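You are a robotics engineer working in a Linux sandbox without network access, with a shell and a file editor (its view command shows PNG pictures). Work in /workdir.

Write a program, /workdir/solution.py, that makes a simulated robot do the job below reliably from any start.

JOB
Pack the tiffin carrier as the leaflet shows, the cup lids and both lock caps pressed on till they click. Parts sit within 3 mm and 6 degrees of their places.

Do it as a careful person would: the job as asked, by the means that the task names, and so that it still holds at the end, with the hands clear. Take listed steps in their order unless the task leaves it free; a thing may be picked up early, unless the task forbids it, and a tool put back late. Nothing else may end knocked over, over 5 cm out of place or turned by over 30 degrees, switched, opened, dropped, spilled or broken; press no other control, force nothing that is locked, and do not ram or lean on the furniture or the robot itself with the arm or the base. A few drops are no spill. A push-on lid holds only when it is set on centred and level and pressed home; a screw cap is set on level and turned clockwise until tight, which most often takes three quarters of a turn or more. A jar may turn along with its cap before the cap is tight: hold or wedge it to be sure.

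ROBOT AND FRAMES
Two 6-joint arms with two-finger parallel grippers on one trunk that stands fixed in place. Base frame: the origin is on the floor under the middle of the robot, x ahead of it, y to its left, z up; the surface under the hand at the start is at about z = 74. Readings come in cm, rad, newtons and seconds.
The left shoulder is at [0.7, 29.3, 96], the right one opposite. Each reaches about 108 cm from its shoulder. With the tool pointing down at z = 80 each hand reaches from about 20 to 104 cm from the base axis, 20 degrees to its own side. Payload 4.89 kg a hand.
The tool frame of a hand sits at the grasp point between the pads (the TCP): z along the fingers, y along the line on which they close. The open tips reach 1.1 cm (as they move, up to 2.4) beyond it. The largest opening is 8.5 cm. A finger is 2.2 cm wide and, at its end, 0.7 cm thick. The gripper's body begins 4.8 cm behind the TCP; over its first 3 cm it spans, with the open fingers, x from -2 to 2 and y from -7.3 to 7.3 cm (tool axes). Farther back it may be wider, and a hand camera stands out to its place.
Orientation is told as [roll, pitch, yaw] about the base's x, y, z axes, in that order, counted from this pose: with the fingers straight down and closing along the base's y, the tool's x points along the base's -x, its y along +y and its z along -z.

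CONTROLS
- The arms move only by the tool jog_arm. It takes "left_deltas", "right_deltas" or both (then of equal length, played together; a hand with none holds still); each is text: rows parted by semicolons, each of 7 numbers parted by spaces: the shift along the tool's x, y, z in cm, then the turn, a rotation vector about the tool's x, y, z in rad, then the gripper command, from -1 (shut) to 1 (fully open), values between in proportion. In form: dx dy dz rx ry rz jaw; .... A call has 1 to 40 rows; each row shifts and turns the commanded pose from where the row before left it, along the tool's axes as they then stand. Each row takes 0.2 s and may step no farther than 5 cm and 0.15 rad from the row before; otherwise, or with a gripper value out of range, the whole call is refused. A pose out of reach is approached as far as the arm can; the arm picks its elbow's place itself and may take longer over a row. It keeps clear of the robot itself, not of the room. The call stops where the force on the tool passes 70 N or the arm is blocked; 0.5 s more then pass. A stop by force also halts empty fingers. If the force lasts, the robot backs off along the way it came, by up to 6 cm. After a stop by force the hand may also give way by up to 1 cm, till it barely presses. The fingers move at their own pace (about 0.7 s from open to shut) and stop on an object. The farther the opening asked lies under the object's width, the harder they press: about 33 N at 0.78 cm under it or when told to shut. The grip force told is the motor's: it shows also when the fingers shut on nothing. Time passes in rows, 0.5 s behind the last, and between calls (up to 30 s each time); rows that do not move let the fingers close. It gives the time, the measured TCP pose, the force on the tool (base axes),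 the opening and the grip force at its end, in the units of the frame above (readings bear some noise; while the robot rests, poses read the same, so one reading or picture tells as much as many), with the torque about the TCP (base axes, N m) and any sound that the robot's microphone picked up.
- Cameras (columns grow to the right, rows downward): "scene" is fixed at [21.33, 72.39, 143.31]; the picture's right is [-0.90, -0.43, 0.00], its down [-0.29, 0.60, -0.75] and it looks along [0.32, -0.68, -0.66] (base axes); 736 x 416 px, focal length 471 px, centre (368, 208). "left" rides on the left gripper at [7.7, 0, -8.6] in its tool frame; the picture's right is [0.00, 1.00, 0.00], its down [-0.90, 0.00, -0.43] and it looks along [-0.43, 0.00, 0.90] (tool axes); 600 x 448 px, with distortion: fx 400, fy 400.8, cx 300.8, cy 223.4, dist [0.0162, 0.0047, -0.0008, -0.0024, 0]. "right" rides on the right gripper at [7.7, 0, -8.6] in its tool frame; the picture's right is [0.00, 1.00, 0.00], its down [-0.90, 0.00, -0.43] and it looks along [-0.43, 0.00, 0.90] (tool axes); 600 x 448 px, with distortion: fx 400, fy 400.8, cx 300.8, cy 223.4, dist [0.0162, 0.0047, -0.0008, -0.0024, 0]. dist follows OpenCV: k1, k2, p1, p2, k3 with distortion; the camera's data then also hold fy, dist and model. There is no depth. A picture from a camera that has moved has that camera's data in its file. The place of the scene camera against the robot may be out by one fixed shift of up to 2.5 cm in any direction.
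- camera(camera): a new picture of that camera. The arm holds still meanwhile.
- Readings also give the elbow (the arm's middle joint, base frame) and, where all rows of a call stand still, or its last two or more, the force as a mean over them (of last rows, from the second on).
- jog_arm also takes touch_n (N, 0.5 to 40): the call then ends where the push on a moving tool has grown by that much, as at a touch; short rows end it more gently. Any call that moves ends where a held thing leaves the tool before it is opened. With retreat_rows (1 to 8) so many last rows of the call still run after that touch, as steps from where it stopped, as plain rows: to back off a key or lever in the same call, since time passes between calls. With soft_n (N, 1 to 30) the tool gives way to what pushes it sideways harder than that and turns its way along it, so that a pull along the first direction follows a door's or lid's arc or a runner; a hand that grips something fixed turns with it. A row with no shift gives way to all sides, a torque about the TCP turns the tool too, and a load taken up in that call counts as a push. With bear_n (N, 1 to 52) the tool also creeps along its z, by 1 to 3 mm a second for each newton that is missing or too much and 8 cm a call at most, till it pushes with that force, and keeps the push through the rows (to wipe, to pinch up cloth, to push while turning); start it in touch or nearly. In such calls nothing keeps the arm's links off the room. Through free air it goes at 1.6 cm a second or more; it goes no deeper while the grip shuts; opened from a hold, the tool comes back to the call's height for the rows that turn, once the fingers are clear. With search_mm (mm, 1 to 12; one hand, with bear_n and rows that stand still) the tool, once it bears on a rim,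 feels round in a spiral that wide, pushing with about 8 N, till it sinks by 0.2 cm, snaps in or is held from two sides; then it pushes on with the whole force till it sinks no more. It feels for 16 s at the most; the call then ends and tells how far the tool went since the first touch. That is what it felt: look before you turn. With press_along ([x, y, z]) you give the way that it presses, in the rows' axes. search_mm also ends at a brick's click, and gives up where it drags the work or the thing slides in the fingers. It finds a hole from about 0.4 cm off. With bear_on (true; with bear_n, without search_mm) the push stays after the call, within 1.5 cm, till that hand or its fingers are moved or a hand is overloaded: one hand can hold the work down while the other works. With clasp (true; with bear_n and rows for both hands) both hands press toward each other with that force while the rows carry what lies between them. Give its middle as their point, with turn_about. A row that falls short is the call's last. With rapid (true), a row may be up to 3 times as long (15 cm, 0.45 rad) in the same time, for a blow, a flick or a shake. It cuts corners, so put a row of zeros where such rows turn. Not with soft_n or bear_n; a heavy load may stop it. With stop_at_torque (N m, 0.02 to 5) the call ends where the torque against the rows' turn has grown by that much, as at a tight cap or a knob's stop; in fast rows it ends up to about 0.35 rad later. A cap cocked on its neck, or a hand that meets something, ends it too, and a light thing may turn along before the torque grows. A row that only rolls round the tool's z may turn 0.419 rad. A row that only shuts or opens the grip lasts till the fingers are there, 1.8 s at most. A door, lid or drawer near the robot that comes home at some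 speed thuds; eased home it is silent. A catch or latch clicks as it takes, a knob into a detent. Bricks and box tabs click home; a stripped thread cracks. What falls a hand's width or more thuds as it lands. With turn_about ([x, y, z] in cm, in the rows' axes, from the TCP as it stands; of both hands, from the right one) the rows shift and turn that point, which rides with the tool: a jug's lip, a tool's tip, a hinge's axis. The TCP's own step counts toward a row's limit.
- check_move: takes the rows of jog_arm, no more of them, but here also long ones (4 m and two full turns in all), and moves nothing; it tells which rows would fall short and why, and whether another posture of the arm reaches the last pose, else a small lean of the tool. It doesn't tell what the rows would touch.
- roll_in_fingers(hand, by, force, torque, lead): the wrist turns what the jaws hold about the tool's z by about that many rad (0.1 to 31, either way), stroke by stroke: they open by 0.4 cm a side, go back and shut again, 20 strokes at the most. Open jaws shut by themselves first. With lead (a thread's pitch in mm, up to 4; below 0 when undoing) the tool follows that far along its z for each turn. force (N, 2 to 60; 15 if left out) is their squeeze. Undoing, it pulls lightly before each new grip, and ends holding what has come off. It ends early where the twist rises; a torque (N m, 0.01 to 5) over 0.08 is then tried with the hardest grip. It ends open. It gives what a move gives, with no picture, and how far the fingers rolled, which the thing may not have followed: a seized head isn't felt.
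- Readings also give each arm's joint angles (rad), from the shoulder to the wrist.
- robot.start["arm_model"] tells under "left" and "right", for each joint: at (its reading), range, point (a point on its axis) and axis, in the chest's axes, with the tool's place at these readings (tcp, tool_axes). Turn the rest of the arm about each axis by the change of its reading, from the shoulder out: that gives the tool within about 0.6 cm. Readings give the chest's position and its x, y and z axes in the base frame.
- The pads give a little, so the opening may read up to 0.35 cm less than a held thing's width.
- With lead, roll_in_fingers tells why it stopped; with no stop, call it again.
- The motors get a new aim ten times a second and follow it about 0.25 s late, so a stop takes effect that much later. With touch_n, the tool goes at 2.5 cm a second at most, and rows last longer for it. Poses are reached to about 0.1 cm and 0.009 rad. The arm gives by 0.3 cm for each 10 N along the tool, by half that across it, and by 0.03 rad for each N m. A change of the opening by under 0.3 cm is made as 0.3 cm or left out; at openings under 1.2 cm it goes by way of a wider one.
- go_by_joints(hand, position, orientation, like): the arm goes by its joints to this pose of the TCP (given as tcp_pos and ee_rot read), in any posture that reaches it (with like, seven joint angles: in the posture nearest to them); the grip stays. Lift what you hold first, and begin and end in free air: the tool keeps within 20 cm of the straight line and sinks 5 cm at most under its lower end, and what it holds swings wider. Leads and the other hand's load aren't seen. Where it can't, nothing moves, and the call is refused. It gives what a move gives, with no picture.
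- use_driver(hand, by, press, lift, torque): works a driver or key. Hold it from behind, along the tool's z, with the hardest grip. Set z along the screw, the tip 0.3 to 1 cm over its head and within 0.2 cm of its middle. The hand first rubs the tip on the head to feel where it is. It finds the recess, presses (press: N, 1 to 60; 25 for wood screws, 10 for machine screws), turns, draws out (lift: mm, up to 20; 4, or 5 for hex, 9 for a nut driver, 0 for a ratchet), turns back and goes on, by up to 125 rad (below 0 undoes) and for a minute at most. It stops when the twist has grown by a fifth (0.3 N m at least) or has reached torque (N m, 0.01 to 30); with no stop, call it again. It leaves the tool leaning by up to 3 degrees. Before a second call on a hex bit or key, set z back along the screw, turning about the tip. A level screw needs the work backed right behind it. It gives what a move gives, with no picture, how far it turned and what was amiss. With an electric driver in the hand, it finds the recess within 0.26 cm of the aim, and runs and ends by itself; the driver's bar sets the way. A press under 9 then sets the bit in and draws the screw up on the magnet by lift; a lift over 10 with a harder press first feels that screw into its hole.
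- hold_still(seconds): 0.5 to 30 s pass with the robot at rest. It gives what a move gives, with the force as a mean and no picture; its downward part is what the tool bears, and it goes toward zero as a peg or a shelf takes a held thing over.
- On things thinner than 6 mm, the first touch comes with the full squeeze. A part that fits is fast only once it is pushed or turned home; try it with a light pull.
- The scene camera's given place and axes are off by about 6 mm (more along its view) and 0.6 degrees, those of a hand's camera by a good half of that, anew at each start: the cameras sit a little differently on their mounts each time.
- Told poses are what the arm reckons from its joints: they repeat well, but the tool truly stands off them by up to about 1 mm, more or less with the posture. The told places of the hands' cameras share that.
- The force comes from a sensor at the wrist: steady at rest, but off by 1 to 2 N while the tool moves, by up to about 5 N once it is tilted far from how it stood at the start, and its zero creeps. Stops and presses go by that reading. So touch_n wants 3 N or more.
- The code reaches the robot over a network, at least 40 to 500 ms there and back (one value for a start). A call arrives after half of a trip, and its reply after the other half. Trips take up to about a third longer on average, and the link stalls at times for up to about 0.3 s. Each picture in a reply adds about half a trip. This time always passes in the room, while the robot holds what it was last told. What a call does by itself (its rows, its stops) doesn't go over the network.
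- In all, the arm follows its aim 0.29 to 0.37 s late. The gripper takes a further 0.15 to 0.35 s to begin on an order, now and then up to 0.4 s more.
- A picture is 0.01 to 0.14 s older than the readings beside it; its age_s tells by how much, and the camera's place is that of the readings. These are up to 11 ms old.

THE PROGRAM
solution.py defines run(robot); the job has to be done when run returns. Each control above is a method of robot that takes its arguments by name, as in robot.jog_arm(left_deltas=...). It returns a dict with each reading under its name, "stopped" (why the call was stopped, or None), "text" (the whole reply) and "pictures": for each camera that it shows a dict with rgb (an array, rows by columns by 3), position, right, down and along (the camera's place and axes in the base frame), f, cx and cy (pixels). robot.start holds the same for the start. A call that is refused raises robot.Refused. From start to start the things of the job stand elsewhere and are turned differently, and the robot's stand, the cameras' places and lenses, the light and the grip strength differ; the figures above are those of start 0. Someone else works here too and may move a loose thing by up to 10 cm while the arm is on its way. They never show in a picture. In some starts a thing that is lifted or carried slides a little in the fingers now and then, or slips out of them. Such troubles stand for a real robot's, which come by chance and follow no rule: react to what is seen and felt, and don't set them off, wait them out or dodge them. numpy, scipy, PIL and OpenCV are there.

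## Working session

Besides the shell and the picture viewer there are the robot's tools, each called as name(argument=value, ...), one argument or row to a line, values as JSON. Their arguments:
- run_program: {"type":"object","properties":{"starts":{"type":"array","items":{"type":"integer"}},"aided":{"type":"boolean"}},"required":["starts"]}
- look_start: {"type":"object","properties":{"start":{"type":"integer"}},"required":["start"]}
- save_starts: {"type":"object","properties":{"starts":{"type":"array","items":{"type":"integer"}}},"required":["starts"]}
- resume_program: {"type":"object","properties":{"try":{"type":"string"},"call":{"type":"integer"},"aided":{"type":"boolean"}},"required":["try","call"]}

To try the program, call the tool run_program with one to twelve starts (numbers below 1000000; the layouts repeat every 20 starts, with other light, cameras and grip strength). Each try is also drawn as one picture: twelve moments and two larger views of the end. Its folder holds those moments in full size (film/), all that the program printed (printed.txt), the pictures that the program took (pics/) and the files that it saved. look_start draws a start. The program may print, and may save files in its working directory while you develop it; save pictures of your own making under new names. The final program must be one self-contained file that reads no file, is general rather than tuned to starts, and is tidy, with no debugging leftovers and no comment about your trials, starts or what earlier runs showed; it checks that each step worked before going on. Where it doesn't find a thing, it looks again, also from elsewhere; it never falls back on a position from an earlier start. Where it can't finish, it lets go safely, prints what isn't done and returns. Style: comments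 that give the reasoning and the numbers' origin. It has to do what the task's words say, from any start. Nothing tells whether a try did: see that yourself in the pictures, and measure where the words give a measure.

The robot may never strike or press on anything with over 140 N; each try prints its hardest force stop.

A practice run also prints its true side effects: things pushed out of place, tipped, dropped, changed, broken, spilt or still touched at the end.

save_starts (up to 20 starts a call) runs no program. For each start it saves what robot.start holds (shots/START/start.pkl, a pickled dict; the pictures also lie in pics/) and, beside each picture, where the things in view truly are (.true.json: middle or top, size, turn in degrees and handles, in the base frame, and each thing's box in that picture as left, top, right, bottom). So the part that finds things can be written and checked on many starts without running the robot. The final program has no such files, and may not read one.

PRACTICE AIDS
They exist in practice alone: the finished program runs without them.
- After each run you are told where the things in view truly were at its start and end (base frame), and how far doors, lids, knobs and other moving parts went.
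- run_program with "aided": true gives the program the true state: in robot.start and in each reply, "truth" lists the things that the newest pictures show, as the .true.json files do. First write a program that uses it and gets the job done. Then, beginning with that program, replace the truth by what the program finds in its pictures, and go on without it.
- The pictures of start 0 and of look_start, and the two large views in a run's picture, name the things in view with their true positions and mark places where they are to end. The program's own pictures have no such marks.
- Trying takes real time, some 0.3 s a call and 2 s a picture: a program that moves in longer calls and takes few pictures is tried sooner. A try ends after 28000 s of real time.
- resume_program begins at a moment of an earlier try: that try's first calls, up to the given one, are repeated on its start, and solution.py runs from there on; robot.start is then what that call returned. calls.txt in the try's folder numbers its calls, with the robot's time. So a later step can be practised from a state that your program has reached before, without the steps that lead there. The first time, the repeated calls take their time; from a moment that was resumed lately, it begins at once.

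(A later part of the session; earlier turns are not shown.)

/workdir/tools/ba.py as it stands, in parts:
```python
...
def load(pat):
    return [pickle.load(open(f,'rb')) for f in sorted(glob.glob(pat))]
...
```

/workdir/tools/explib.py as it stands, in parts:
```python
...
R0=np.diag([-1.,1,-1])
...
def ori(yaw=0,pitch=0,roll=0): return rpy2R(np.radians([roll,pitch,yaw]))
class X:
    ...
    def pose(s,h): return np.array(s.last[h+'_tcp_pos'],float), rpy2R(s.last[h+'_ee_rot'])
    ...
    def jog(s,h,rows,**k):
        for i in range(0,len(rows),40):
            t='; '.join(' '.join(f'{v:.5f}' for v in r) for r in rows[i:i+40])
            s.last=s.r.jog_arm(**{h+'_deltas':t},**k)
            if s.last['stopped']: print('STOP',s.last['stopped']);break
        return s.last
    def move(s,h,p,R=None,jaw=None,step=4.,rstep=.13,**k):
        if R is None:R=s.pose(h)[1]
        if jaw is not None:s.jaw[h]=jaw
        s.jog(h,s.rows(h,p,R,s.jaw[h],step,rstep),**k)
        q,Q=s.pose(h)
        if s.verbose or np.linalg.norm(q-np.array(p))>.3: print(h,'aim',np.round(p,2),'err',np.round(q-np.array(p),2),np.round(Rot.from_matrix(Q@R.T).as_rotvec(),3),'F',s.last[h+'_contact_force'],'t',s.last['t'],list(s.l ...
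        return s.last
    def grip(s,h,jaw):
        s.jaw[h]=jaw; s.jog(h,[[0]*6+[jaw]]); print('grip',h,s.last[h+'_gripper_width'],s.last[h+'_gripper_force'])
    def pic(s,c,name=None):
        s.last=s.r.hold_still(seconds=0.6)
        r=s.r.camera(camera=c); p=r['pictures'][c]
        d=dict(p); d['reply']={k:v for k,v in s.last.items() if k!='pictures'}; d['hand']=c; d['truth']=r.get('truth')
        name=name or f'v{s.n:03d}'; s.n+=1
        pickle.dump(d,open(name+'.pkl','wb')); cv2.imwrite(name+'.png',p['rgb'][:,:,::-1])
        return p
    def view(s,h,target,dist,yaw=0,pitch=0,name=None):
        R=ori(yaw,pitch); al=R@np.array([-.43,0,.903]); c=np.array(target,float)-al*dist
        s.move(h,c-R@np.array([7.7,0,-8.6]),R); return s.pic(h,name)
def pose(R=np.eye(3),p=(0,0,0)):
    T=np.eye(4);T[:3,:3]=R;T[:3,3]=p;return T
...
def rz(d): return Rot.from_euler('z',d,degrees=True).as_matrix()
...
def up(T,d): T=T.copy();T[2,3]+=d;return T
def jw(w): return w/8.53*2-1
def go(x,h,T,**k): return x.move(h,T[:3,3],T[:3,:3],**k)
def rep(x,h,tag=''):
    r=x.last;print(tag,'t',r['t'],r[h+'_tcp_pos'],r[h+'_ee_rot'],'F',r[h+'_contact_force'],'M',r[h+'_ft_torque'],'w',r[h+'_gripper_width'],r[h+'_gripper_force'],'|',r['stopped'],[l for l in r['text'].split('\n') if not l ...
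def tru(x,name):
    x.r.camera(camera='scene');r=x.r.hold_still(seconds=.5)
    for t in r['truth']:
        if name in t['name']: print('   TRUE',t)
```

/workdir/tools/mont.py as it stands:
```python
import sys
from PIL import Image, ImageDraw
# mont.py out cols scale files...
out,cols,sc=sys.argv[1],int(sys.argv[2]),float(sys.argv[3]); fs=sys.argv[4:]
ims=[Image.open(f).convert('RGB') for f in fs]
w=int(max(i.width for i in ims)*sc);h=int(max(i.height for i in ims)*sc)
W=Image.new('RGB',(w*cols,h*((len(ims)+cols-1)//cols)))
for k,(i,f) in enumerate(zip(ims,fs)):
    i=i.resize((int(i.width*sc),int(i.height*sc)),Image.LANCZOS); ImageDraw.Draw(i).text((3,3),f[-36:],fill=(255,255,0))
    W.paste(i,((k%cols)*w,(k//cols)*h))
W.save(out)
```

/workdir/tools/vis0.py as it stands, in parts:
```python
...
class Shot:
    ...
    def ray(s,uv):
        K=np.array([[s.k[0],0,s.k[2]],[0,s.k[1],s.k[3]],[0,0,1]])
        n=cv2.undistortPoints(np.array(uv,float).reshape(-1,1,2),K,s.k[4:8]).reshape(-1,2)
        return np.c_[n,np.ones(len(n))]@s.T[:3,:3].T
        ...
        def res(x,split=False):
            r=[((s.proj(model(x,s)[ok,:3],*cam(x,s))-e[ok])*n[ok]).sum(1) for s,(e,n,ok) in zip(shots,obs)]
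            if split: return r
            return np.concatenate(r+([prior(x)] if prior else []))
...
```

View /workdir/out/m1.png

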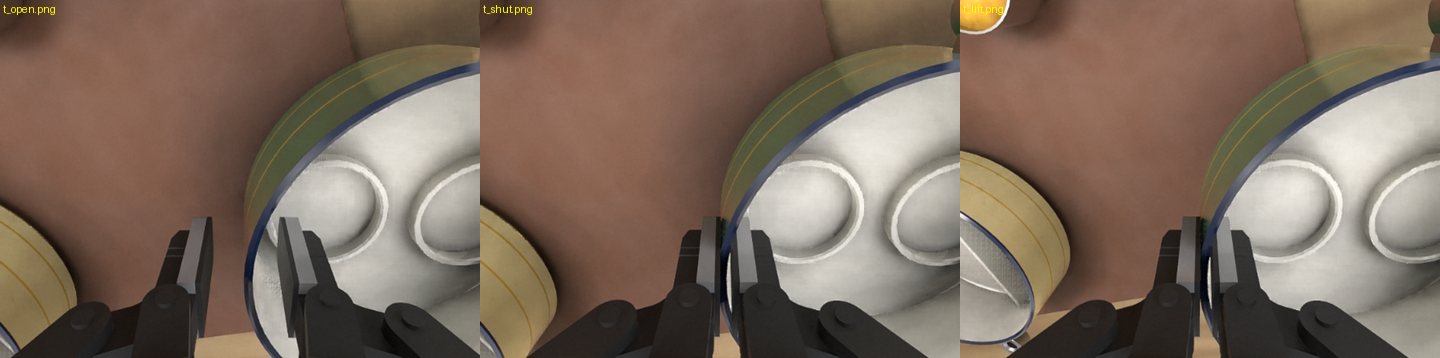

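```bash
cd /workdir; cat >> tools/explib.py <<'E'
def here(x,h): p,R=x.pose(h);return pose(R,p)
def via(x,h,T,z=101,**k):
    A=here(x,h)
    if A[2,3]<z: go(x,h,up(A,z-A[2,3]),step=3)
    go(x,h,up(T,max(0,z-T[2,3])),step=3,**k)
def fine(x,h,T):
    go(x,h,T,step=2)
    for i in range(2):
        x.last=x.r.hold_still(seconds=.5)
        if np.linalg.norm(here(x,h)[:3,3]-T[:3,3])>.06: go(x,h,T)
def down(x,h,d,n=4,step=.4,**k):
    go(x,h,up(here(x,h),-d),step=step,touch_n=n,**k)
E
cat > tools/e6.py <<'E'
def run(robot):
    x=X(robot);h='left';x.last=robot.hold_still(seconds=.5);x.jaw[h]=-1
    G=pose(R0,[0,-6.78,4.9])
    F=pose(rz(-90),[69.5,-9.5,75])
    via(x,h,up(F,20)@G);fine(x,h,up(F,20)@G);rep(x,h,'over');tru(x,'green')
    fine(x,h,up(F,16)@G)
    x.move('right',[60,-40,103],ori(90,-55));x.view('right',[69.5,-17.5,94],18,90,-55,'t_side')
    down(x,h,3,3.5);rep(x,h,'thread');x.pic('right','t_side2');tru(x,'green');tru(x,'frame')
    down(x,h,14,4,.5);rep(x,h,'down');tru(x,'green');tru(x,'frame')
    x.grip(h,jw(2.4));rep(x,h,'open');go(x,h,up(here(x,h),22));tru(x,'green')
    x.move('right',[60,-40,103],ori(90,-55));x.move('right',[55,-40,105],ori())
    # cups
    for k,(c,s) in enumerate((([60.5,30],-3.3),([60.5,21.5],3.3))):
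        C=pose(ori(),[*c,78.5])
        via(x,h,C,jaw=jw(6.4));go(x,h,up(C,3));go(x,h,C,touch_n=4);x.grip(h,jw(4.6));rep(x,h,'cup');go(x,h,up(C,4));x.pic(h,f'cup_in{k}')
        P=pose(ori(),[69.5+s,-9.5,82.5]);via(x,h,P);fine(x,h,P);x.pic(h,f'cup_over{k}');tru(x,'cup')
        down(x,h,4,3.5,.25);rep(x,h,'cup down');x.grip(h,jw(6));go(x,h,up(here(x,h),6));x.pic(h,f'cup_done{k}');tru(x,'cup')
    for k,(c,s) in enumerate((([53.3,30],-3.3),([53.3,21],3.3))):
        C=pose(ori(),[*c,77.2])
        via(x,h,C,jaw=jw(7.2));go(x,h,up(C,3));go(x,h,C,touch_n=4);x.grip(h,jw(5.3));rep(x,h,'lid');go(x,h,up(C,4));x.pic(h,f'lid_in{k}')
        P=pose(ori(),[69.5+s,-9.5,83]);via(x,h,P);fine(x,h,P);x.pic(h,f'lid_over{k}');tru(x,'lid')
        down(x,h,4,3.5,.25);rep(x,h,'lid down');tru(x,'lid')
        if k==0:
            for i in range(4):
                go(x,h,up(here(x,h),-.3));rep(x,h,'push')
        x.grip(h,jw(6.8));go(x,h,up(here(x,h),4));x.pic(h,f'lid_done{k}');tru(x,'lid')
        x.grip(h,jw(2));down(x,h,5,4,.25);rep(x,h,'tips')
        for f in (10,20,30,45):
            x.jog(h,[[0]*6+[x.jaw[h]]]*6,bear_n=f);rep(x,h,f'bear{f}')
        go(x,h,up(here(x,h),6));x.pic(h,f'lid_pressed{k}');tru(x,'lid')
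    go(x,h,up(here(x,h),15))
E
cat tools/explib.py tools/e6.py > solution.py
```

```text
(no output)
```

resume_program(
  try="006_start0",
  call=28,
  aided=true,
)

```text
start 0: the program ran to its end; ended at 256 s after 163 calls; force stops 0; side effects: none; picture: runs/007_start0/film.png
truly, at the start (base frame, cm): tiffin frame middle [69.5, -9.5, 84.4], turned -90.0 degrees; green tiffin tier middle [75.8, 35.0, 77.6], turned -22.0 degrees; cream tiffin tier middle [73.5, 9.0, 77.6], turned 0.0 degrees; pink tiffin tier middle [73.5, -28.0, 77.6], turned 0.0 degrees; dhal cup middle [60.5, 30.0, 76.5], turned -90.0 degrees; dhal cup middle [60.5, 21.5, 76.5], turned -90.0 degrees; roti parcel middle [57.5, 7.3, 76.6], turned 105.0 degrees; roti parcel middle [58.1, 43.8, 75.6], turned -123.0 degrees; vadai fritter middle [47.4, -25.7, 75.1], turned -90.0 degrees; vadai fritter middle [48.3, -41.0, 75.6], turned 12.0 degrees; vadai fritter middle [54.8, -25.1, 76.1], turned 36.0 degrees; vadai fritter middle [56.0, -40.7, 76.1], turned 155.0 degrees; tiffin cover middle [74.5, -45.3, 76.6], turned -90.0 degrees; tiffin handle middle [54.5, -9.5, 78.8], turned -90.0 degrees; orange cup lid middle [53.3, 30.0, 75.8], turned -90.0 degrees; orange cup lid middle [53.3, 21.0, 75.8], turned -90.0 degrees
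truly, at the end (base frame, cm): tiffin frame middle [69.5, -9.5, 84.4], turned -90.0 degrees; green tiffin tier middle [69.5, -9.6, 78.9], turned -90.0 degrees; cream tiffin tier middle [73.5, 9.0, 77.6], turned 0.0 degrees; pink tiffin tier middle [73.5, -28.0, 77.6], turned 0.0 degrees; dhal cup middle [72.8, -9.6, 78.3], turned -89.0 degrees; roti parcel middle [57.5, 7.3, 76.6], turned 105.0 degrees; roti parcel middle [58.1, 43.8, 75.6], turned -123.0 degrees; vadai fritter middle [47.4, -25.7, 75.1], turned -90.0 degrees; vadai fritter middle [48.3, -41.0, 75.6], turned 12.0 degrees; vadai fritter middle [54.8, -25.1, 76.1], turned 36.0 degrees; vadai fritter middle [56.0, -40.7, 76.1], turned 155.0 degrees; tiffin cover middle [74.5, -45.3, 76.6], turned -90.0 degrees; tiffin handle middle [54.5, -9.5, 78.8], turned -90.0 degrees; orange cup lid middle [66.3, -9.7, 79.6], turned -90.0 degrees; orange cup lid middle [72.8, -9.6, 79.6], turned -90.0 degrees; brass lock cap middle [60.8, -52.5, 75.8], turned 117.0 degrees
ng as the tool got ["stopped in row 10 (left hand): the force on the tool changed by as much as was asked; the commanded pose now lies on the row's line, as far along as the tool got"]
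   TRUE {'name': 'orange cup lid', 'centre': [66.3, -9.7, 79.6], 'size': [5.8, 5.8, 1.6], 'yaw': -90.0, 'tilt': 0, 'foot_top_z': [78.8, 80.4]}
   TRUE {'name': 'orange cup lid', 'centre': [72.7, -9.6, 79.7], 'size': [5.8, 5.8, 1.6], 'yaw': -90.0, 'tilt': 0, 'foot_top_z': [78.9, 80.5]}
grip left 6.84 0.1
   TRUE {'name': 'orange cup lid', 'centre': [66.3, -9.7, 79.6], 'size': [5.8, 5.8, 1.6], 'yaw': -90.0, 'tilt': 0, 'foot_top_z': [78.8, 80.4]}
   TRUE {'name': 'orange cup lid', 'centre': [72.7, -9.6, 79.7], 'size': [5.8, 5.8, 1.6], 'yaw': -90.0, 'tilt': 0, 'foot_top_z': [78.9, 80.5]}
grip left 1.95 0.0
STOP stopped in row 11 (left hand): the force on the tool changed by as much as was asked; the commanded pose now lies on the row's line, as far along as the tool got
left aim [72.87 -9.52 80.13] err [0.01 0.01 2.73] [0. 0. 0.] F [-0.7, -0.5, 1.5] t 242.3 []
tips t 242.3 [72.88, -9.51, 82.86] [-0.002, -0.002, 0.003] F [-0.7, -0.5, 1.5] M [0.08, -0.11, 0.02] w 1.95 0.0 | stopped in row 11 (left hand): the force on the tool changed by as much as was asked; the commanded pose now lies on the row's line, as far along as the tool got ["stopped in row 11 (left hand): the force on the tool changed by as much as was asked; the commanded pose now lies on the row's line, as far along as the tool got"]
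bear10 t 244.2 [72.88, -9.53, 82.83] [-0.004, -0.005, 0.003] F [0.6, -0.5, 9.9] M [0.05, -0.11, 0.03] w 1.95 0.2 | None []
bear20 t 246.1 [72.92, -9.53, 82.72] [-0.003, -0.007, 0.003] F [-0.1, 1.0, 20.2] M [0.08, 0.05, 0.03] w 1.95 0.6 | None ['heard: snap']
bear30 t 248.0 [72.94, -9.57, 82.7] [-0.001, -0.007, 0.003] F [-2.1, 2.0, 31.1] M [0.15, 0.12, 0.04] w 2.03 1.7 | None []
bear45 t 250.5 [73.01, -9.61, 82.68] [-0.003, -0.009, 0.003] F [-4.3, 2.5, 44.5] M [0.24, 0.27, 0.01] w 2.16 7.3 | None []
STOP stopped in row 2 (left hand): the held thing left the tool; the commanded pose is now the measured one
left aim [73.01 -9.61 88.68] err [-0.11  0.1  -2.56] [ 0.001  0.007 -0.001] F [-0.3, 0.0, 0.3] t 251.5 []
   TRUE {'name': 'orange cup lid', 'centre': [66.3, -9.7, 79.6], 'size': [5.8, 5.8, 1.6], 'yaw': -90.0, 'tilt': 0, 'foot_top_z': [78.8, 80.4]}
   TRUE {'name': 'orange cup lid', 'centre': [72.8, -9.6, 79.6], 'size': [5.8, 5.8, 1.6], 'yaw': -90.0, 'tilt': 0, 'foot_top_z': [78.8, 80.4]}
```

```bash
cd /workdir; sed -e "s/'size': \[[^]]*\], //; s/'name': //" runs/007_start0/printed.txt | cut -c1-330
```

```text
over t 44.3 [62.68, -9.53, 99.91] [0.002, 0.003, -1.572] F [-0.3, 0.4, -2.5] M [-0.05, 0.09, 0.01] w 0.44 30.4 | None []
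   TRUE {'green tiffin tier', 'centre': [69.3, -9.6, 97.4], 'yaw': -90.0, 'tilt': 0, 'foot_top_z': [94.7, 100.1]}
thread t 58.1 [62.75, -9.5, 92.89] [0.0, -0.005, -1.564] F [-0.3, 0.2, -2.0] M [-0.02, 0.09, 0.02] w 0.44 30.1 | None []
   TRUE {'green tiffin tier', 'centre': [69.4, -9.5, 90.4], 'yaw': -90.0, 'tilt': 1, 'foot_top_z': [87.7, 93.1]}
   TRUE {'tiffin frame', 'centre': [69.5, -9.5, 84.4], 'yaw': -90.0, 'tilt': 0, 'foot_top_z': [75.0, 93.9]}
STOP stopped in row 25 (left hand): the force on the tool changed by as much as was asked; the commanded pose now lies on the row's line, as far along as the tool got
left aim [62.75 -9.5  78.91] err [ 0.07 -0.07  2.48] [ 0.001 -0.003  0.   ] F [-0.3, 0.5, -2.2] t 67.9 []
down t 67.9 [62.82, -9.57, 81.39] [0.003, -0.004, -1.564] F [-0.3, 0.5, -2.2] M [-0.01, 0.02, 0.04] w 0.44 30.2 | stopped in row 25 (left hand): the force on the tool changed by as much as was asked; the commanded pose now lies on the row's line, as far along as the tool got ["stopped in row 25 (left hand): the force on the tool
   TRUE {'green tiffin tier', 'centre': [69.5, -9.6, 78.9], 'yaw': -89.0, 'tilt': 0, 'foot_top_z': [76.3, 81.5]}
   TRUE {'tiffin frame', 'centre': [69.5, -9.5, 84.4], 'yaw': -90.0, 'tilt': 0, 'foot_top_z': [75.0, 93.9]}
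grip left 2.39 0.1
open t 71.8 [62.78, -9.56, 81.38] [0.005, -0.004, -1.562] F [-0.6, 0.0, 0.3] M [0.02, -0.09, 0.01] w 2.39 0.1 | None []
   TRUE {'green tiffin tier', 'centre': [69.5, -9.6, 78.9], 'yaw': -89.0, 'tilt': 0, 'foot_top_z': [76.3, 81.5]}
grip left 4.97 18.1
cup t 88.8 [60.49, 30.0, 78.51] [0.002, 0.0, 0.0] F [-0.5, -0.1, 0.7] M [0.04, -0.01, 0.01] w 4.97 18.1 | None []
   TRUE {'dhal cup', 'centre': [66.0, -9.6, 80.4], 'yaw': -90.0, 'tilt': 0, 'foot_top_z': [78.9, 82.0]}
   TRUE {'dhal cup', 'centre': [60.5, 21.5, 76.5], 'yaw': -90.0, 'tilt': 0, 'foot_top_z': [75.0, 78.0]}
   TRUE {'orange cup lid', 'centre': [53.3, 30.0, 75.8], 'yaw': -90.0, 'tilt': 0, 'foot_top_z': [75.0, 76.5]}
   TRUE {'orange cup lid', 'centre': [53.3, 21.0, 75.8], 'yaw': -90.0, 'tilt': 0, 'foot_top_z': [75.0, 76.5]}
STOP stopped in row 11 (left hand): the force on the tool changed by as much as was asked; the commanded pose now lies on the row's line, as far along as the tool got
left aim [66.17 -9.56 78.48] err [0.04 0.01 1.85] [0. 0. 0.] F [-0.7, -0.4, 0.6] t 109.1 []
cup down t 109.1 [66.21, -9.55, 80.33] [0.003, 0.002, 0.0] F [-0.7, -0.4, 0.6] M [0.05, -0.1, 0.01] w 4.97 17.9 | stopped in row 11 (left hand): the force on the tool changed by as much as was asked; the commanded pose now lies on the row's line, as far along as the tool got ["stopped in row 11 (left hand): the force on the tool
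grip left 6.03 0.0
   TRUE {'dhal cup', 'centre': [66.1, -9.6, 78.3], 'yaw': -90.0, 'tilt': 0, 'foot_top_z': [76.8, 79.8]}
   TRUE {'dhal cup', 'centre': [60.5, 21.5, 76.5], 'yaw': -90.0, 'tilt': 0, 'foot_top_z': [75.0, 78.0]}
   TRUE {'orange cup lid', 'centre': [53.3, 30.0, 75.8], 'yaw': -90.0, 'tilt': 0, 'foot_top_z': [75.0, 76.5]}
   TRUE {'orange cup lid', 'centre': [53.3, 21.0, 75.8], 'yaw': -90.0, 'tilt': 0, 'foot_top_z': [75.0, 76.5]}
grip left 4.97 17.9
cup t 124.0 [60.5, 21.49, 78.51] [0.0, -0.002, 0.0] F [-0.7, 0.0, 0.3] M [-0.01, -0.13, 0.01] w 4.97 17.9 | None []
   TRUE {'dhal cup', 'centre': [66.1, -9.6, 78.3], 'yaw': -90.0, 'tilt': 0, 'foot_top_z': [76.8, 79.8]}
   TRUE {'dhal cup', 'centre': [72.7, -9.6, 80.5], 'yaw': -90.0, 'tilt': 0, 'foot_top_z': [79.0, 82.0]}
   TRUE {'orange cup lid', 'centre': [53.3, 30.0, 75.8], 'yaw': -90.0, 'tilt': 0, 'foot_top_z': [75.0, 76.5]}
   TRUE {'orange cup lid', 'centre': [53.3, 21.0, 75.8], 'yaw': -90.0, 'tilt': 0, 'foot_top_z': [75.0, 76.5]}
STOP stopped in row 11 (left hand): the force on the tool changed by as much as was asked; the commanded pose now lies on the row's line, as far along as the tool got
left aim [72.78 -9.55 78.49] err [-0.05 -0.03  1.82] [-0.001 -0.     0.   ] F [-0.9, -0.1, 1.1] t 142.1 []
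cup down t 142.1 [72.73, -9.58, 80.31] [-0.003, 0.007, 0.0] F [-0.9, -0.1, 1.1] M [0.05, -0.15, 0.01] w 4.97 17.6 | stopped in row 11 (left hand): the force on the tool changed by as much as was asked; the commanded pose now lies on the row's line, as far along as the tool got ["stopped in row 11 (left hand): the force on the to
grip left 6.03 0.0
   TRUE {'dhal cup', 'centre': [66.1, -9.6, 78.3], 'yaw': -90.0, 'tilt': 0, 'foot_top_z': [76.8, 79.8]}
   TRUE {'dhal cup', 'centre': [72.7, -9.6, 78.3], 'yaw': -90.0, 'tilt': 0, 'foot_top_z': [76.8, 79.8]}
   TRUE {'orange cup lid', 'centre': [53.3, 30.0, 75.8], 'yaw': -90.0, 'tilt': 0, 'foot_top_z': [75.0, 76.5]}
   TRUE {'orange cup lid', 'centre': [53.3, 21.0, 75.8], 'yaw': -90.0, 'tilt': 0, 'foot_top_z': [75.0, 76.5]}
grip left 5.8 19.5
lid t 158.3 [53.25, 29.98, 77.24] [0.0, -0.005, 0.0] F [-0.8, -0.2, 0.3] M [0.03, -0.14, 0.02] w 5.8 19.5 | None []
   TRUE {'orange cup lid', 'centre': [66.2, -9.5, 81.6], 'yaw': -90.0, 'tilt': 0, 'foot_top_z': [80.8, 82.4]}
   TRUE {'orange cup lid', 'centre': [53.3, 21.0, 75.8], 'yaw': -90.0, 'tilt': 0, 'foot_top_z': [75.0, 76.5]}
STOP stopped in row 10 (left hand): the force on the tool changed by as much as was asked; the commanded pose now lies on the row's line, as far along as the tool got
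left aim [66.24 -9.5  79.04] err [-0.01  0.    2.12] [0. 0. 0.] F [-0.8, -0.1, 1.3] t 176.5 []
lid down t 176.5 [66.23, -9.5, 81.16] [-0.002, -0.005, 0.002] F [-0.8, -0.1, 1.3] M [0.03, -0.12, 0.01] w 5.8 19.5 | stopped in row 10 (left hand): the force on the tool changed by as much as was asked; the commanded pose now lies on the row's line, as far along as the tool got ["stopped in row 10 (left hand): the force on the t
   TRUE {'orange cup lid', 'centre': [66.2, -9.5, 79.7], 'yaw': -90.0, 'tilt': 0, 'foot_top_z': [78.9, 80.5]}
   TRUE {'orange cup lid', 'centre': [53.3, 21.0, 75.8], 'yaw': -90.0, 'tilt': 0, 'foot_top_z': [75.0, 76.5]}
push t 178.9 [66.25, -9.51, 81.13] [-0.002, -0.003, 0.002] F [-2.0, 0.2, 6.1] M [0.2, -0.06, 0.01] w 5.8 19.3 | None []
push t 179.8 [66.27, -9.54, 81.11] [-0.003, -0.003, 0.002] F [-3.0, 1.5, 11.2] M [0.11, -0.05, 0.0] w 5.8 19.0 | None []
push t 180.7 [66.3, -9.51, 80.94] [-0.007, -0.004, 0.002] F [-1.9, -0.2, 13.4] M [0.09, -0.04, 0.01] w 5.8 20.0 | None []
push t 181.6 [66.36, -9.55, 80.7] [-0.005, -0.004, 0.002] F [-2.6, 1.9, 14.1] M [0.05, -0.04, 0.03] w 5.8 19.3 | None []
grip left 6.84 0.1
left aim [66.33 -9.54 84.6 ] err [-0.12  0.06 -0.65] [0. 0. 0.] F [-0.7, -0.4, -0.2] t 184.2 []
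   TRUE {'orange cup lid', 'centre': [66.3, -9.6, 79.7], 'yaw': -90.0, 'tilt': 0, 'foot_top_z': [78.9, 80.5]}
   TRUE {'orange cup lid', 'centre': [53.3, 21.0, 75.8], 'yaw': -90.0, 'tilt': 0, 'foot_top_z': [75.0, 76.5]}
grip left 1.95 0.1
STOP stopped in row 6 (left hand): the force on the tool changed by as much as was asked; the commanded pose now lies on the row's line, as far along as the tool got
left aim [66.22 -9.5  78.98] err [ 0.03 -0.02  3.89] [0. 0. 0.] F [-0.7, 0.0, 1.2] t 190.6 []
tips t 190.6 [66.25, -9.52, 82.87] [-0.003, 0.0, 0.002] F [-0.7, 0.0, 1.2] M [0.04, -0.09, 0.01] w 1.95 0.0 | stopped in row 6 (left hand): the force on the tool changed by as much as was asked; the commanded pose now lies on the row's line, as far along as the tool got ["stopped in row 6 (left hand): the force on the tool chang
bear10 t 192.5 [66.27, -9.55, 82.83] [-0.003, -0.002, 0.002] F [-2.2, 0.4, 9.8] M [0.15, -0.06, 0.01] w 1.95 0.0 | None []
bear20 t 194.4 [66.26, -9.57, 82.7] [-0.003, -0.002, 0.002] F [-4.4, 2.3, 20.0] M [0.22, 0.05, 0.03] w 2.0 1.2 | None ['heard: snap']
bear30 t 196.3 [66.27, -9.6, 82.69] [-0.003, -0.004, 0.002] F [-5.0, 2.0, 29.7] M [0.23, 0.11, 0.03] w 2.0 2.0 | None []
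bear45 t 198.2 [66.31, -9.63, 82.69] [-0.003, -0.005, 0.002] F [-7.1, 3.2, 44.8] M [0.34, 0.24, 0.03] w 2.08 4.0 | None []
left aim [66.31 -9.63 88.69] err [ 0.    0.14 -2.37] [0.002 0.003 0.   ] F [-0.5, 0.1, 0.0] t 199.3 []
   TRUE {'orange cup lid', 'centre': [66.3, -9.7, 79.6], 'yaw': -90.0, 'tilt': 0, 'foot_top_z': [78.8, 80.4]}
   TRUE {'orange cup lid', 'centre': [53.3, 21.0, 75.8], 'yaw': -90.0, 'tilt': 0, 'foot_top_z': [75.0, 76.5]}
grip left 5.8 19.5
lid t 212.7 [53.4, 20.98, 77.26] [0.004, 0.0, 0.002] F [-0.4, -0.4, 0.3] M [0.05, -0.05, 0.04] w 5.8 19.5 | None []
left aim [ 72.8  -9.5 101. ] err [-0.18 -0.02  0.26] [-0.004 -0.004 -0.005] F [-0.5, -0.3, 0.8] t 220.4 []
   TRUE {'orange cup lid', 'centre': [66.3, -9.7, 79.6], 'yaw': -90.0, 'tilt': 0, 'foot_top_z': [78.8, 80.4]}
   TRUE {'orange cup lid', 'centre': [72.7, -9.6, 81.5], 'yaw': -90.0, 'tilt': 0, 'foot_top_z': [80.7, 82.3]}
STOP stopped in row 10 (left hand): the force on the tool changed by as much as was asked; the commanded pose now lies on the row's line, as far along as the tool got
left aim [72.79 -9.5  78.99] err [ 0.07 -0.01  2.17] [0. 0. 0.] F [-0.4, -0.2, 1.4] t 231.7 []
lid down t 231.7 [72.86, -9.51, 81.16] [-0.002, -0.002, 0.003] F [-0.4, -0.2, 1.4] M [0.07, -0.07, 0.03] w 5.8 19.2 | stopped in row 10 (left hand): the force on the tool changed by as much as was asked; the commanded pose now lies on the row's line, as far along as the tool got ["stopped in row 10 (left hand): the force on the 
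   TRUE {'orange cup lid', 'centre': [66.3, -9.7, 79.6], 'yaw': -90.0, 'tilt': 0, 'foot_top_z': [78.8, 80.4]}
   TRUE {'orange cup lid', 'centre': [72.7, -9.6, 79.7], 'yaw': -90.0, 'tilt': 0, 'foot_top_z': [78.9, 80.5]}
grip left 6.84 0.1
   TRUE {'orange cup lid', 'centre': [66.3, -9.7, 79.6], 'yaw': -90.0, 'tilt': 0, 'foot_top_z': [78.8, 80.4]}
   TRUE {'orange cup lid', 'centre': [72.7, -9.6, 79.7], 'yaw': -90.0, 'tilt': 0, 'foot_top_z': [78.9, 80.5]}
grip left 1.95 0.0
STOP stopped in row 11 (left hand): the force on the tool changed by as much as was asked; the commanded pose now lies on the row's line, as far along as the tool got
left aim [72.87 -9.52 80.13] err [0.01 0.01 2.73] [0. 0. 0.] F [-0.7, -0.5, 1.5] t 242.3 []
tips t 242.3 [72.88, -9.51, 82.86] [-0.002, -0.002, 0.003] F [-0.7, -0.5, 1.5] M [0.08, -0.11, 0.02] w 1.95 0.0 | stopped in row 11 (left hand): the force on the tool changed by as much as was asked; the commanded pose now lies on the row's line, as far along as the tool got ["stopped in row 11 (left hand): the force on the tool
bear10 t 244.2 [72.88, -9.53, 82.83] [-0.004, -0.005, 0.003] F [0.6, -0.5, 9.9] M [0.05, -0.11, 0.03] w 1.95 0.2 | None []
bear20 t 246.1 [72.92, -9.53, 82.72] [-0.003, -0.007, 0.003] F [-0.1, 1.0, 20.2] M [0.08, 0.05, 0.03] w 1.95 0.6 | None ['heard: snap']
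bear30 t 248.0 [72.94, -9.57, 82.7] [-0.001, -0.007, 0.003] F [-2.1, 2.0, 31.1] M [0.15, 0.12, 0.04] w 2.03 1.7 | None []
bear45 t 250.5 [73.01, -9.61, 82.68] [-0.003, -0.009, 0.003] F [-4.3, 2.5, 44.5] M [0.24, 0.27, 0.01] w 2.16 7.3 | None []
STOP stopped in row 2 (left hand): the held thing left the tool; the commanded pose is now the measured one
left aim [73.01 -9.61 88.68] err [-0.11  0.1  -2.56] [ 0.001  0.007 -0.001] F [-0.3, 0.0, 0.3] t 251.5 []
   TRUE {'orange cup lid', 'centre': [66.3, -9.7, 79.6], 'yaw': -90.0, 'tilt': 0, 'foot_top_z': [78.8, 80.4]}
   TRUE {'orange cup lid', 'centre': [72.8, -9.6, 79.6], 'yaw': -90.0, 'tilt': 0, 'foot_top_z': [78.8, 80.4]}
```

```bash
cd /workdir; cat > tools/g3.py <<'E'
import sys;sys.path.insert(0,'tools')
from vis0 import *
he=pickle.load(open('out/he2.pkl','rb'))
a,b=[Shot(f'runs/005_start0/leaf{n}.pkl',he) for n in 'AB']
sift=cv2.SIFT_create();(ka,da),(kb,db)=[sift.detectAndCompute(s.rgb,None) for s in(a,b)]
m=[p for p,q in cv2.BFMatcher().knnMatch(da,db,k=2) if p.distance<.6*q.distance]
ra=a.ray([ka[p.queryIdx].pt for p in m]);rb=b.ray([kb[p.trainIdx].pt for p in m]);X=[]
for u,v in zip(ra,rb):
    t,res,*_=np.linalg.lstsq(np.c_[u,-v],b.T[:3,3]-a.T[:3,3],rcond=None)
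    if len(res) and res[0]<.01 and 15<t[0]<60: X.append(a.T[:3,3]+u*t[0])
X=np.array(X)
for i in range(4):
    c=X.mean(0);n=np.linalg.svd(X-c)[2][2];d=(X-c)@n;X=X[np.abs(d)<2*d.std()]
n*=np.sign(n[2]);print(len(X),c,n,d.std(),'lean from vertical',np.degrees(np.arcsin(n[2])))
def on(s,uv): r=s.ray(uv);return s.T[:3,3]+r*(((c-s.T[:3,3])@n)/(r@n))[:,None]
print(on(b,[[600-u/2.5,448-v/2.5] for u,v in [(565,590),(880,590),(400,1053),(1020,880)]]))
s=Shot('runs/002_start0/leaf1.pkl',he);print(on(s,[[600-u/2.5,448-v/2.5] for u,v in [(83,833),(1190,1085),(1400,100),(335,45)]]))
E
python3 tools/g3.py
```

```text
172 [101.423 -16.619  86.166] [-0.844  0.196  0.499] 0.04135129508572111 lean from vertical 29.945941171894248
[[103.342  -7.482  85.83 ]
 [101.523 -15.339  85.833]
 [ 98.163  -1.252  74.63 ]
 [ 96.817 -18.243  79.015]]
[[ 98.125  -1.378  74.615]
 [ 88.707 -42.16   74.676]
 [103.282 -45.497 100.631]
 [110.489 -14.121 100.517]]
```

```bash
cd /workdir; python3 - <<'E'
s=open('tools/explib.py').read()
s=s.replace("""if s.last['stopped']: print('STOP',s.last['stopped']);break""","""if s.last['stopped']: break""")
s=s.replace("if s.verbose or np.linalg.norm(q-np.array(p))>.3:","if s.verbose or (np.linalg.norm(q-np.array(p))>.5 and not s.last['stopped']):")
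s=s.replace("""print('grip',h,s.last[h+'_gripper_width'],s.last[h+'_gripper_force'])""","""print('w',s.last[h+'_gripper_width'],'N',s.last[h+'_gripper_force'])""")
i=s.index('def rep(');j=s.index('def here(')
s=s[:i]+'''def rep(x,h,tag=''):
    r=x.last;print(tag,r[h+'_tcp_pos'],'F',r[h+'_contact_force'],'w',r[h+'_gripper_width'],r[h+'_gripper_force'],(r['stopped'] or '')[29:60],r.get('heard',''))
def tru(x,name,near=None):
    x.r.camera(camera='scene');r=x.r.hold_still(seconds=.5)
    for t in r['truth']:
        if name in t['name'] and (near is None or np.hypot(t['centre'][0]-near[0],t['centre'][1]-near[1])<7): print('   TRUE',name,t['centre'],t['yaw'],t['tilt'],t['foot_top_z'],t['size'] if name=='cap' else '')
'''+s[j:]
open('tools/explib.py','w').write(s)
E
cat > tools/e7.py <<'E'
def run(robot):
    x=X(robot);h='left';x.last=robot.hold_still(seconds=.5);x.jaw[h]=0;O=[69.5,-9.5]
    via(x,h,pose(ori(),[60,30,104]),104)
    h='right';via(x,h,pose(ori(-13,-34.5),[80,-10,104]),104)
    x.view(h,[103.3,-7.5,85.5],20,-13,-34.5,'l6a');x.view(h,[103.3,-7.5,85.5],14,-13,-34.5,'l6');x.view(h,[101.5,-15.3,85.5],14,-13,-34.5,'l7');x.view(h,[101.5,-15.3,85.5],24,-13,-34.5,'l7a')
    via(x,h,pose(ori(),[60,-40,104]),104)
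    h='left'
    T=pose(rz(0),[73.5,9,75]);G=pose(R0,[0,6.78,4.9])
    via(x,h,T@G,jaw=jw(2.6));go(x,h,up(T@G,4));go(x,h,T@G,touch_n=5);x.grip(h,-1);go(x,h,up(T@G,4),step=1);x.pic(h,'cream_in')
    F=pose(rz(90),[69.5,-9.5,75])
    via(x,h,up(F,20)@G);fine(x,h,up(F,16)@G);down(x,h,14,4,.5);rep(x,h,'down');x.grip(h,jw(2.4));go(x,h,up(here(x,h),16));tru(x,'cream')
    for k,(c,yaw,s,w) in enumerate((([57.5,7.3,78.2],-75,-2.55,3.7),([58.1,43.8,77.2],-123,2.55,3.0))):
        C=pose(ori(yaw),[c[0],c[1],c[2]-1.2+2.2])
        via(x,h,C,jaw=jw(5.4));go(x,h,up(C,3));go(x,h,C,touch_n=4);x.grip(h,jw(w));go(x,h,up(C,4));x.pic(h,f'roti_in{k}')
        P=pose(ori(-90),[69.5+s,-9.5,89]);via(x,h,P);fine(x,h,P);x.pic(h,f'roti_over{k}')
        down(x,h,5,3.5,.25);rep(x,h,'roti down');x.grip(h,jw(4.5));go(x,h,up(here(x,h),6));x.pic(h,f'roti_done{k}');tru(x,'roti',O)
    via(x,h,pose(ori(),[60,30,104]),104)
    h='right'
    T=pose(rz(0),[73.5,-28,75]);G=pose(R0,[0,-6.78,4.9])
    via(x,h,T@G,jaw=jw(2.6));go(x,h,up(T@G,4));go(x,h,T@G,touch_n=5);x.grip(h,-1);go(x,h,up(T@G,4),step=1);x.pic(h,'pink_in')
    F=pose(rz(-90),[69.5,-9.5,75])
    via(x,h,up(F,20)@G);fine(x,h,up(F,16)@G);down(x,h,14,4,.5);rep(x,h,'down');x.grip(h,jw(2.4));go(x,h,up(here(x,h),12));tru(x,'pink')
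    for k,(c,s,w) in enumerate((([54.8,-25.1,76.1],(1,1),4.0),([56,-40.7,76.1],(-1,-1),3.7),([47.4,-25.7,75.1],(1,-1),3.3),([48.3,-41,75.6],(-1,1),3.9))):
        C=pose(ori(0,-27 if k==3 else 0),c)@pose(p=[0,0,-1.7])
        via(x,h,C,jaw=jw(5.6));go(x,h,up(C,3));go(x,h,C,touch_n=4);x.grip(h,jw(w));go(x,h,up(C,4));x.pic(h,f'vad_in{k}');rep(x,h,'held')
        P=pose(ori(45*s[0]*s[1]),[69.5+2.61*s[0],-9.5+2.61*s[1],92]);via(x,h,P);fine(x,h,P)
        down(x,h,5,3.5,.25);rep(x,h,'vad down');x.grip(h,jw(4.8));go(x,h,up(here(x,h),8));x.pic(h,f'vad_done{k}')
    tru(x,'vadai',O)
    C=pose(ori(),[74.5,-45.3,76.3+2.4])
    via(x,h,C,jaw=jw(4.5));go(x,h,up(C,3));go(x,h,C,touch_n=4);x.grip(h,-1);go(x,h,up(C,4));x.pic(h,'cover_in')
    P=pose(ori(),[69.5,-9.5,96]);via(x,h,P);fine(x,h,P);down(x,h,5,3.5,.25);rep(x,h,'cover down');x.grip(h,jw(4));go(x,h,up(here(x,h),8));x.pic(h,'cover_done');tru(x,'cover')
    C=pose(ori(90),[54.5,-9.5,81.83+1.0])
    via(x,h,C,jaw=jw(4.5));go(x,h,up(C,3));go(x,h,C,touch_n=4);x.grip(h,-1);go(x,h,up(C,4));x.pic(h,'handle_in')
    P=pose(ori(90),[69.5,-9.5,103]);via(x,h,P,104);fine(x,h,P);x.pic(h,'handle_over');down(x,h,6,3.5,.25);rep(x,h,'handle down');x.grip(h,jw(4));go(x,h,up(here(x,h),8));x.pic(h,'handle_done');tru(x,'handle')
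E
cat tools/explib.py tools/e7.py > solution.py
```

```text
(no output)
```

resume_program(
  try="007_start0",
  call=163,
  aided=true,
)

```text
start 0: the program ran to its end; ended at 569 s after 222 calls; force stops 0; side effects: tf cup lid1 is still touched; picture: runs/008_start0/film.png
truly, at the start (base frame, cm): tiffin frame middle [69.5, -9.5, 84.4], turned -90.0 degrees; green tiffin tier middle [75.8, 35.0, 77.6], turned -22.0 degrees; cream tiffin tier middle [73.5, 9.0, 77.6], turned 0.0 degrees; pink tiffin tier middle [73.5, -28.0, 77.6], turned 0.0 degrees; dhal cup middle [60.5, 30.0, 76.5], turned -90.0 degrees; dhal cup middle [60.5, 21.5, 76.5], turned -90.0 degrees; roti parcel middle [57.5, 7.3, 76.6], turned 105.0 degrees; roti parcel middle [58.1, 43.8, 75.6], turned -123.0 degrees; vadai fritter middle [47.4, -25.7, 75.1], turned -90.0 degrees; vadai fritter middle [48.3, -41.0, 75.6], turned 12.0 degrees; vadai fritter middle [54.8, -25.1, 76.1], turned 36.0 degrees; vadai fritter middle [56.0, -40.7, 76.1], turned 155.0 degrees; tiffin cover middle [74.5, -45.3, 76.6], turned -90.0 degrees; tiffin handle middle [54.5, -9.5, 78.8], turned -90.0 degrees; orange cup lid middle [53.3, 30.0, 75.8], turned -90.0 degrees; orange cup lid middle [53.3, 21.0, 75.8], turned -90.0 degrees
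truly, at the end (base frame, cm): tiffin frame middle [69.5, -9.5, 84.4], turned -90.0 degrees; green tiffin tier middle [69.5, -9.6, 78.9], turned -90.0 degrees; cream tiffin tier middle [73.5, 9.0, 77.6], turned 0.0 degrees; pink tiffin tier middle [69.4, -9.5, 83.6], turned -90.0 degrees; dhal cup middle [72.8, -9.7, 78.3], turned -90.0 degrees; roti parcel middle [57.5, 7.3, 76.6], turned 105.0 degrees; roti parcel middle [58.1, 43.8, 75.6], turned -123.0 degrees; vadai fritter middle [72.2, -12.1, 82.6], turned -135.0 degrees; vadai fritter middle [72.1, -6.9, 82.6], turned 81.0 degrees; tiffin cover middle [69.4, -9.5, 87.3], turned -89.0 degrees; tiffin handle middle [69.6, -9.5, 89.5], turned -90.0 degrees; orange cup lid middle [66.3, -9.7, 79.6], turned -90.0 degrees; orange cup lid middle [60.0, 30.0, 102.4], turned -90.0 degrees; brass lock cap middle [60.8, -52.5, 75.8], turned 117.0 degrees; brass lock cap middle [63.9, -43.3, 75.8], turned 128.0 degrees; brown work board middle [66.5, -9.5, 75.1], turned -90.0 degrees
right aim [102.42  -7.3   89.78] err [-0.54  0.09  0.27] [-0.001 -0.004  0.004] F [-0.2, -0.1, -0.5] t 238.4 []
w 5.8 N 32.3
down [62.66, -9.52, 83.73] F [-1.1, 0.1, 1.2] w 5.8 32.2 : the force on the tool changed 
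w 5.8 N 31.9
   TRUE cream [73.5, 9.0, 77.6] 0.0 0 [75.0, 80.2] 
w 5.8 N 31.9
roti down [66.95, -9.49, 83.99] F [-0.6, -0.2, -0.2] w 5.8 31.8  
w 5.8 N 31.7
w 5.8 N 33.0
roti down [71.98, -9.52, 83.97] F [-0.2, -0.3, 0.2] w 5.8 32.1  
w 5.8 N 32.0
w 0.44 N 29.7
down [62.77, -9.48, 85.95] F [0.9, 0.0, -0.7] w 0.44 30.2 ): the force on the tool change 
w 2.39 N 0.0
   TRUE pink [69.5, -9.5, 83.6] -90.0 0 [81.0, 86.2] 
w 4.03 N 1.1
held [54.79, -25.07, 81.79] F [0.0, 0.5, 0.2] w 4.03 1.6  
vad down [72.1, -6.88, 87.08] F [0.2, 0.3, -0.4] w 4.03 1.2  
w 4.84 N 0.1
w 3.8 N 2.0
held [56.04, -40.69, 81.79] F [0.4, 0.3, -0.1] w 3.8 2.2  
vad down [66.91, -12.06, 86.98] F [0.4, 0.7, 0.0] w 3.8 2.2  
w 4.76 N 0.1
w 3.56 N 6.8
held [47.46, -25.64, 80.72] F [0.2, 0.1, -0.2] w 3.56 7.3  
vad down [72.12, -12.08, 87.06] F [0.1, 0.7, 0.1] w 3.56 7.5  
w 4.81 N 0.0
w 3.95 N 2.1
held [47.54, -40.94, 81.08] F [0.6, 0.6, -0.3] w 3.95 1.6  
vad down [66.87, -6.87, 87.0] F [0.4, -0.1, 0.5] w 3.95 2.4  
w 4.84 N 0.1
   TRUE vadai [72.2, -12.0, 82.6] -135.0 0 [81.5, 83.7] 
   TRUE vadai [67.0, -6.7, 82.6] -30.0 0 [81.5, 83.7] 
   TRUE vadai [72.1, -6.9, 82.6] 81.0 0 [81.5, 83.7] 
   TRUE vadai [66.9, -12.0, 82.6] -162.0 0 [81.5, 83.7] 
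w 2.39 N 32.7
cover down [69.47, -9.45, 91.01] F [0.1, 0.0, -0.8] w 2.39 32.4  
w 4.0 N 0.0
   TRUE cover [69.4, -9.5, 87.3] -89.0 0 [85.6, 88.9] 
w 1.77 N 32.6
handle down [69.58, -9.42, 97.0] F [0.7, -0.1, -0.3] w 1.77 32.5  
w 3.95 N 0.1
   TRUE handle [69.6, -9.5, 89.5] -90.0 0 [85.6, 93.3]
```

```bash
cd /workdir; head -c 1500 runs/008_start0/printed.txt; cd runs/008_start0; python3 ../../tools/mont.py ../../out/m1.png 4 0.75 cream_in.png roti_in0.png roti_over1.png roti_done1.png pink_in.png vad_in0.png vad_in3.png vad_done3.png cover_in.png handle_in.png handle_over.png handle_done.png
```

```text
right aim [102.42  -7.3   89.78] err [-0.54  0.09  0.27] [-0.001 -0.004  0.004] F [-0.2, -0.1, -0.5] t 238.4 []
w 5.8 N 32.3
down [62.66, -9.52, 83.73] F [-1.1, 0.1, 1.2] w 5.8 32.2 : the force on the tool changed 
w 5.8 N 31.9
   TRUE cream [73.5, 9.0, 77.6] 0.0 0 [75.0, 80.2] 
w 5.8 N 31.9
roti down [66.95, -9.49, 83.99] F [-0.6, -0.2, -0.2] w 5.8 31.8  
w 5.8 N 31.7
w 5.8 N 33.0
roti down [71.98, -9.52, 83.97] F [-0.2, -0.3, 0.2] w 5.8 32.1  
w 5.8 N 32.0
w 0.44 N 29.7
down [62.77, -9.48, 85.95] F [0.9, 0.0, -0.7] w 0.44 30.2 ): the force on the tool change 
w 2.39 N 0.0
   TRUE pink [69.5, -9.5, 83.6] -90.0 0 [81.0, 86.2] 
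w 4.03 N 1.1
held [54.79, -25.07, 81.79] F [0.0, 0.5, 0.2] w 4.03 1.6  
vad down [72.1, -6.88, 87.08] F [0.2, 0.3, -0.4] w 4.03 1.2  
w 4.84 N 0.1
w 3.8 N 2.0
held [56.04, -40.69, 81.79] F [0.4, 0.3, -0.1] w 3.8 2.2  
vad down [66.91, -12.06, 86.98] F [0.4, 0.7, 0.0] w 3.8 2.2  
w 4.76 N 0.1
w 3.56 N 6.8
held [47.46, -25.64, 80.72] F [0.2, 0.1, -0.2] w 3.56 7.3  
vad down [72.12, -12.08, 87.06] F [0.1, 0.7, 0.1] w 3.56 7.5  
w 4.81 N 0.0
w 3.95 N 2.1
held [47.54, -40.94, 81.08] F [0.6, 0.6, -0.3] w 3.95 1.6  
vad down [66.87, -6.87, 87.0] F [0.4, -0.1, 0.5] w 3.95 2.4  
w 4.84 N 0.1
   TRUE vadai [72.2, -12.0, 82.6] -135.0 0 [81.5, 83.7] 
   TRUE vadai [67.0, -6.7, 82.6] -30.0 0 [81.5, 83.7] 
   TRUE vadai [72.1, -6.9, 82.6] 81.0 0 [81.5, 83.7] 
   TRUE vadai [66.9, -12.0, 82.6] -162.0 0 [81.5, 83.7] 
w 2.39 N 32.7
cover down [69.47, -9.45, 91.01] F [0.
```

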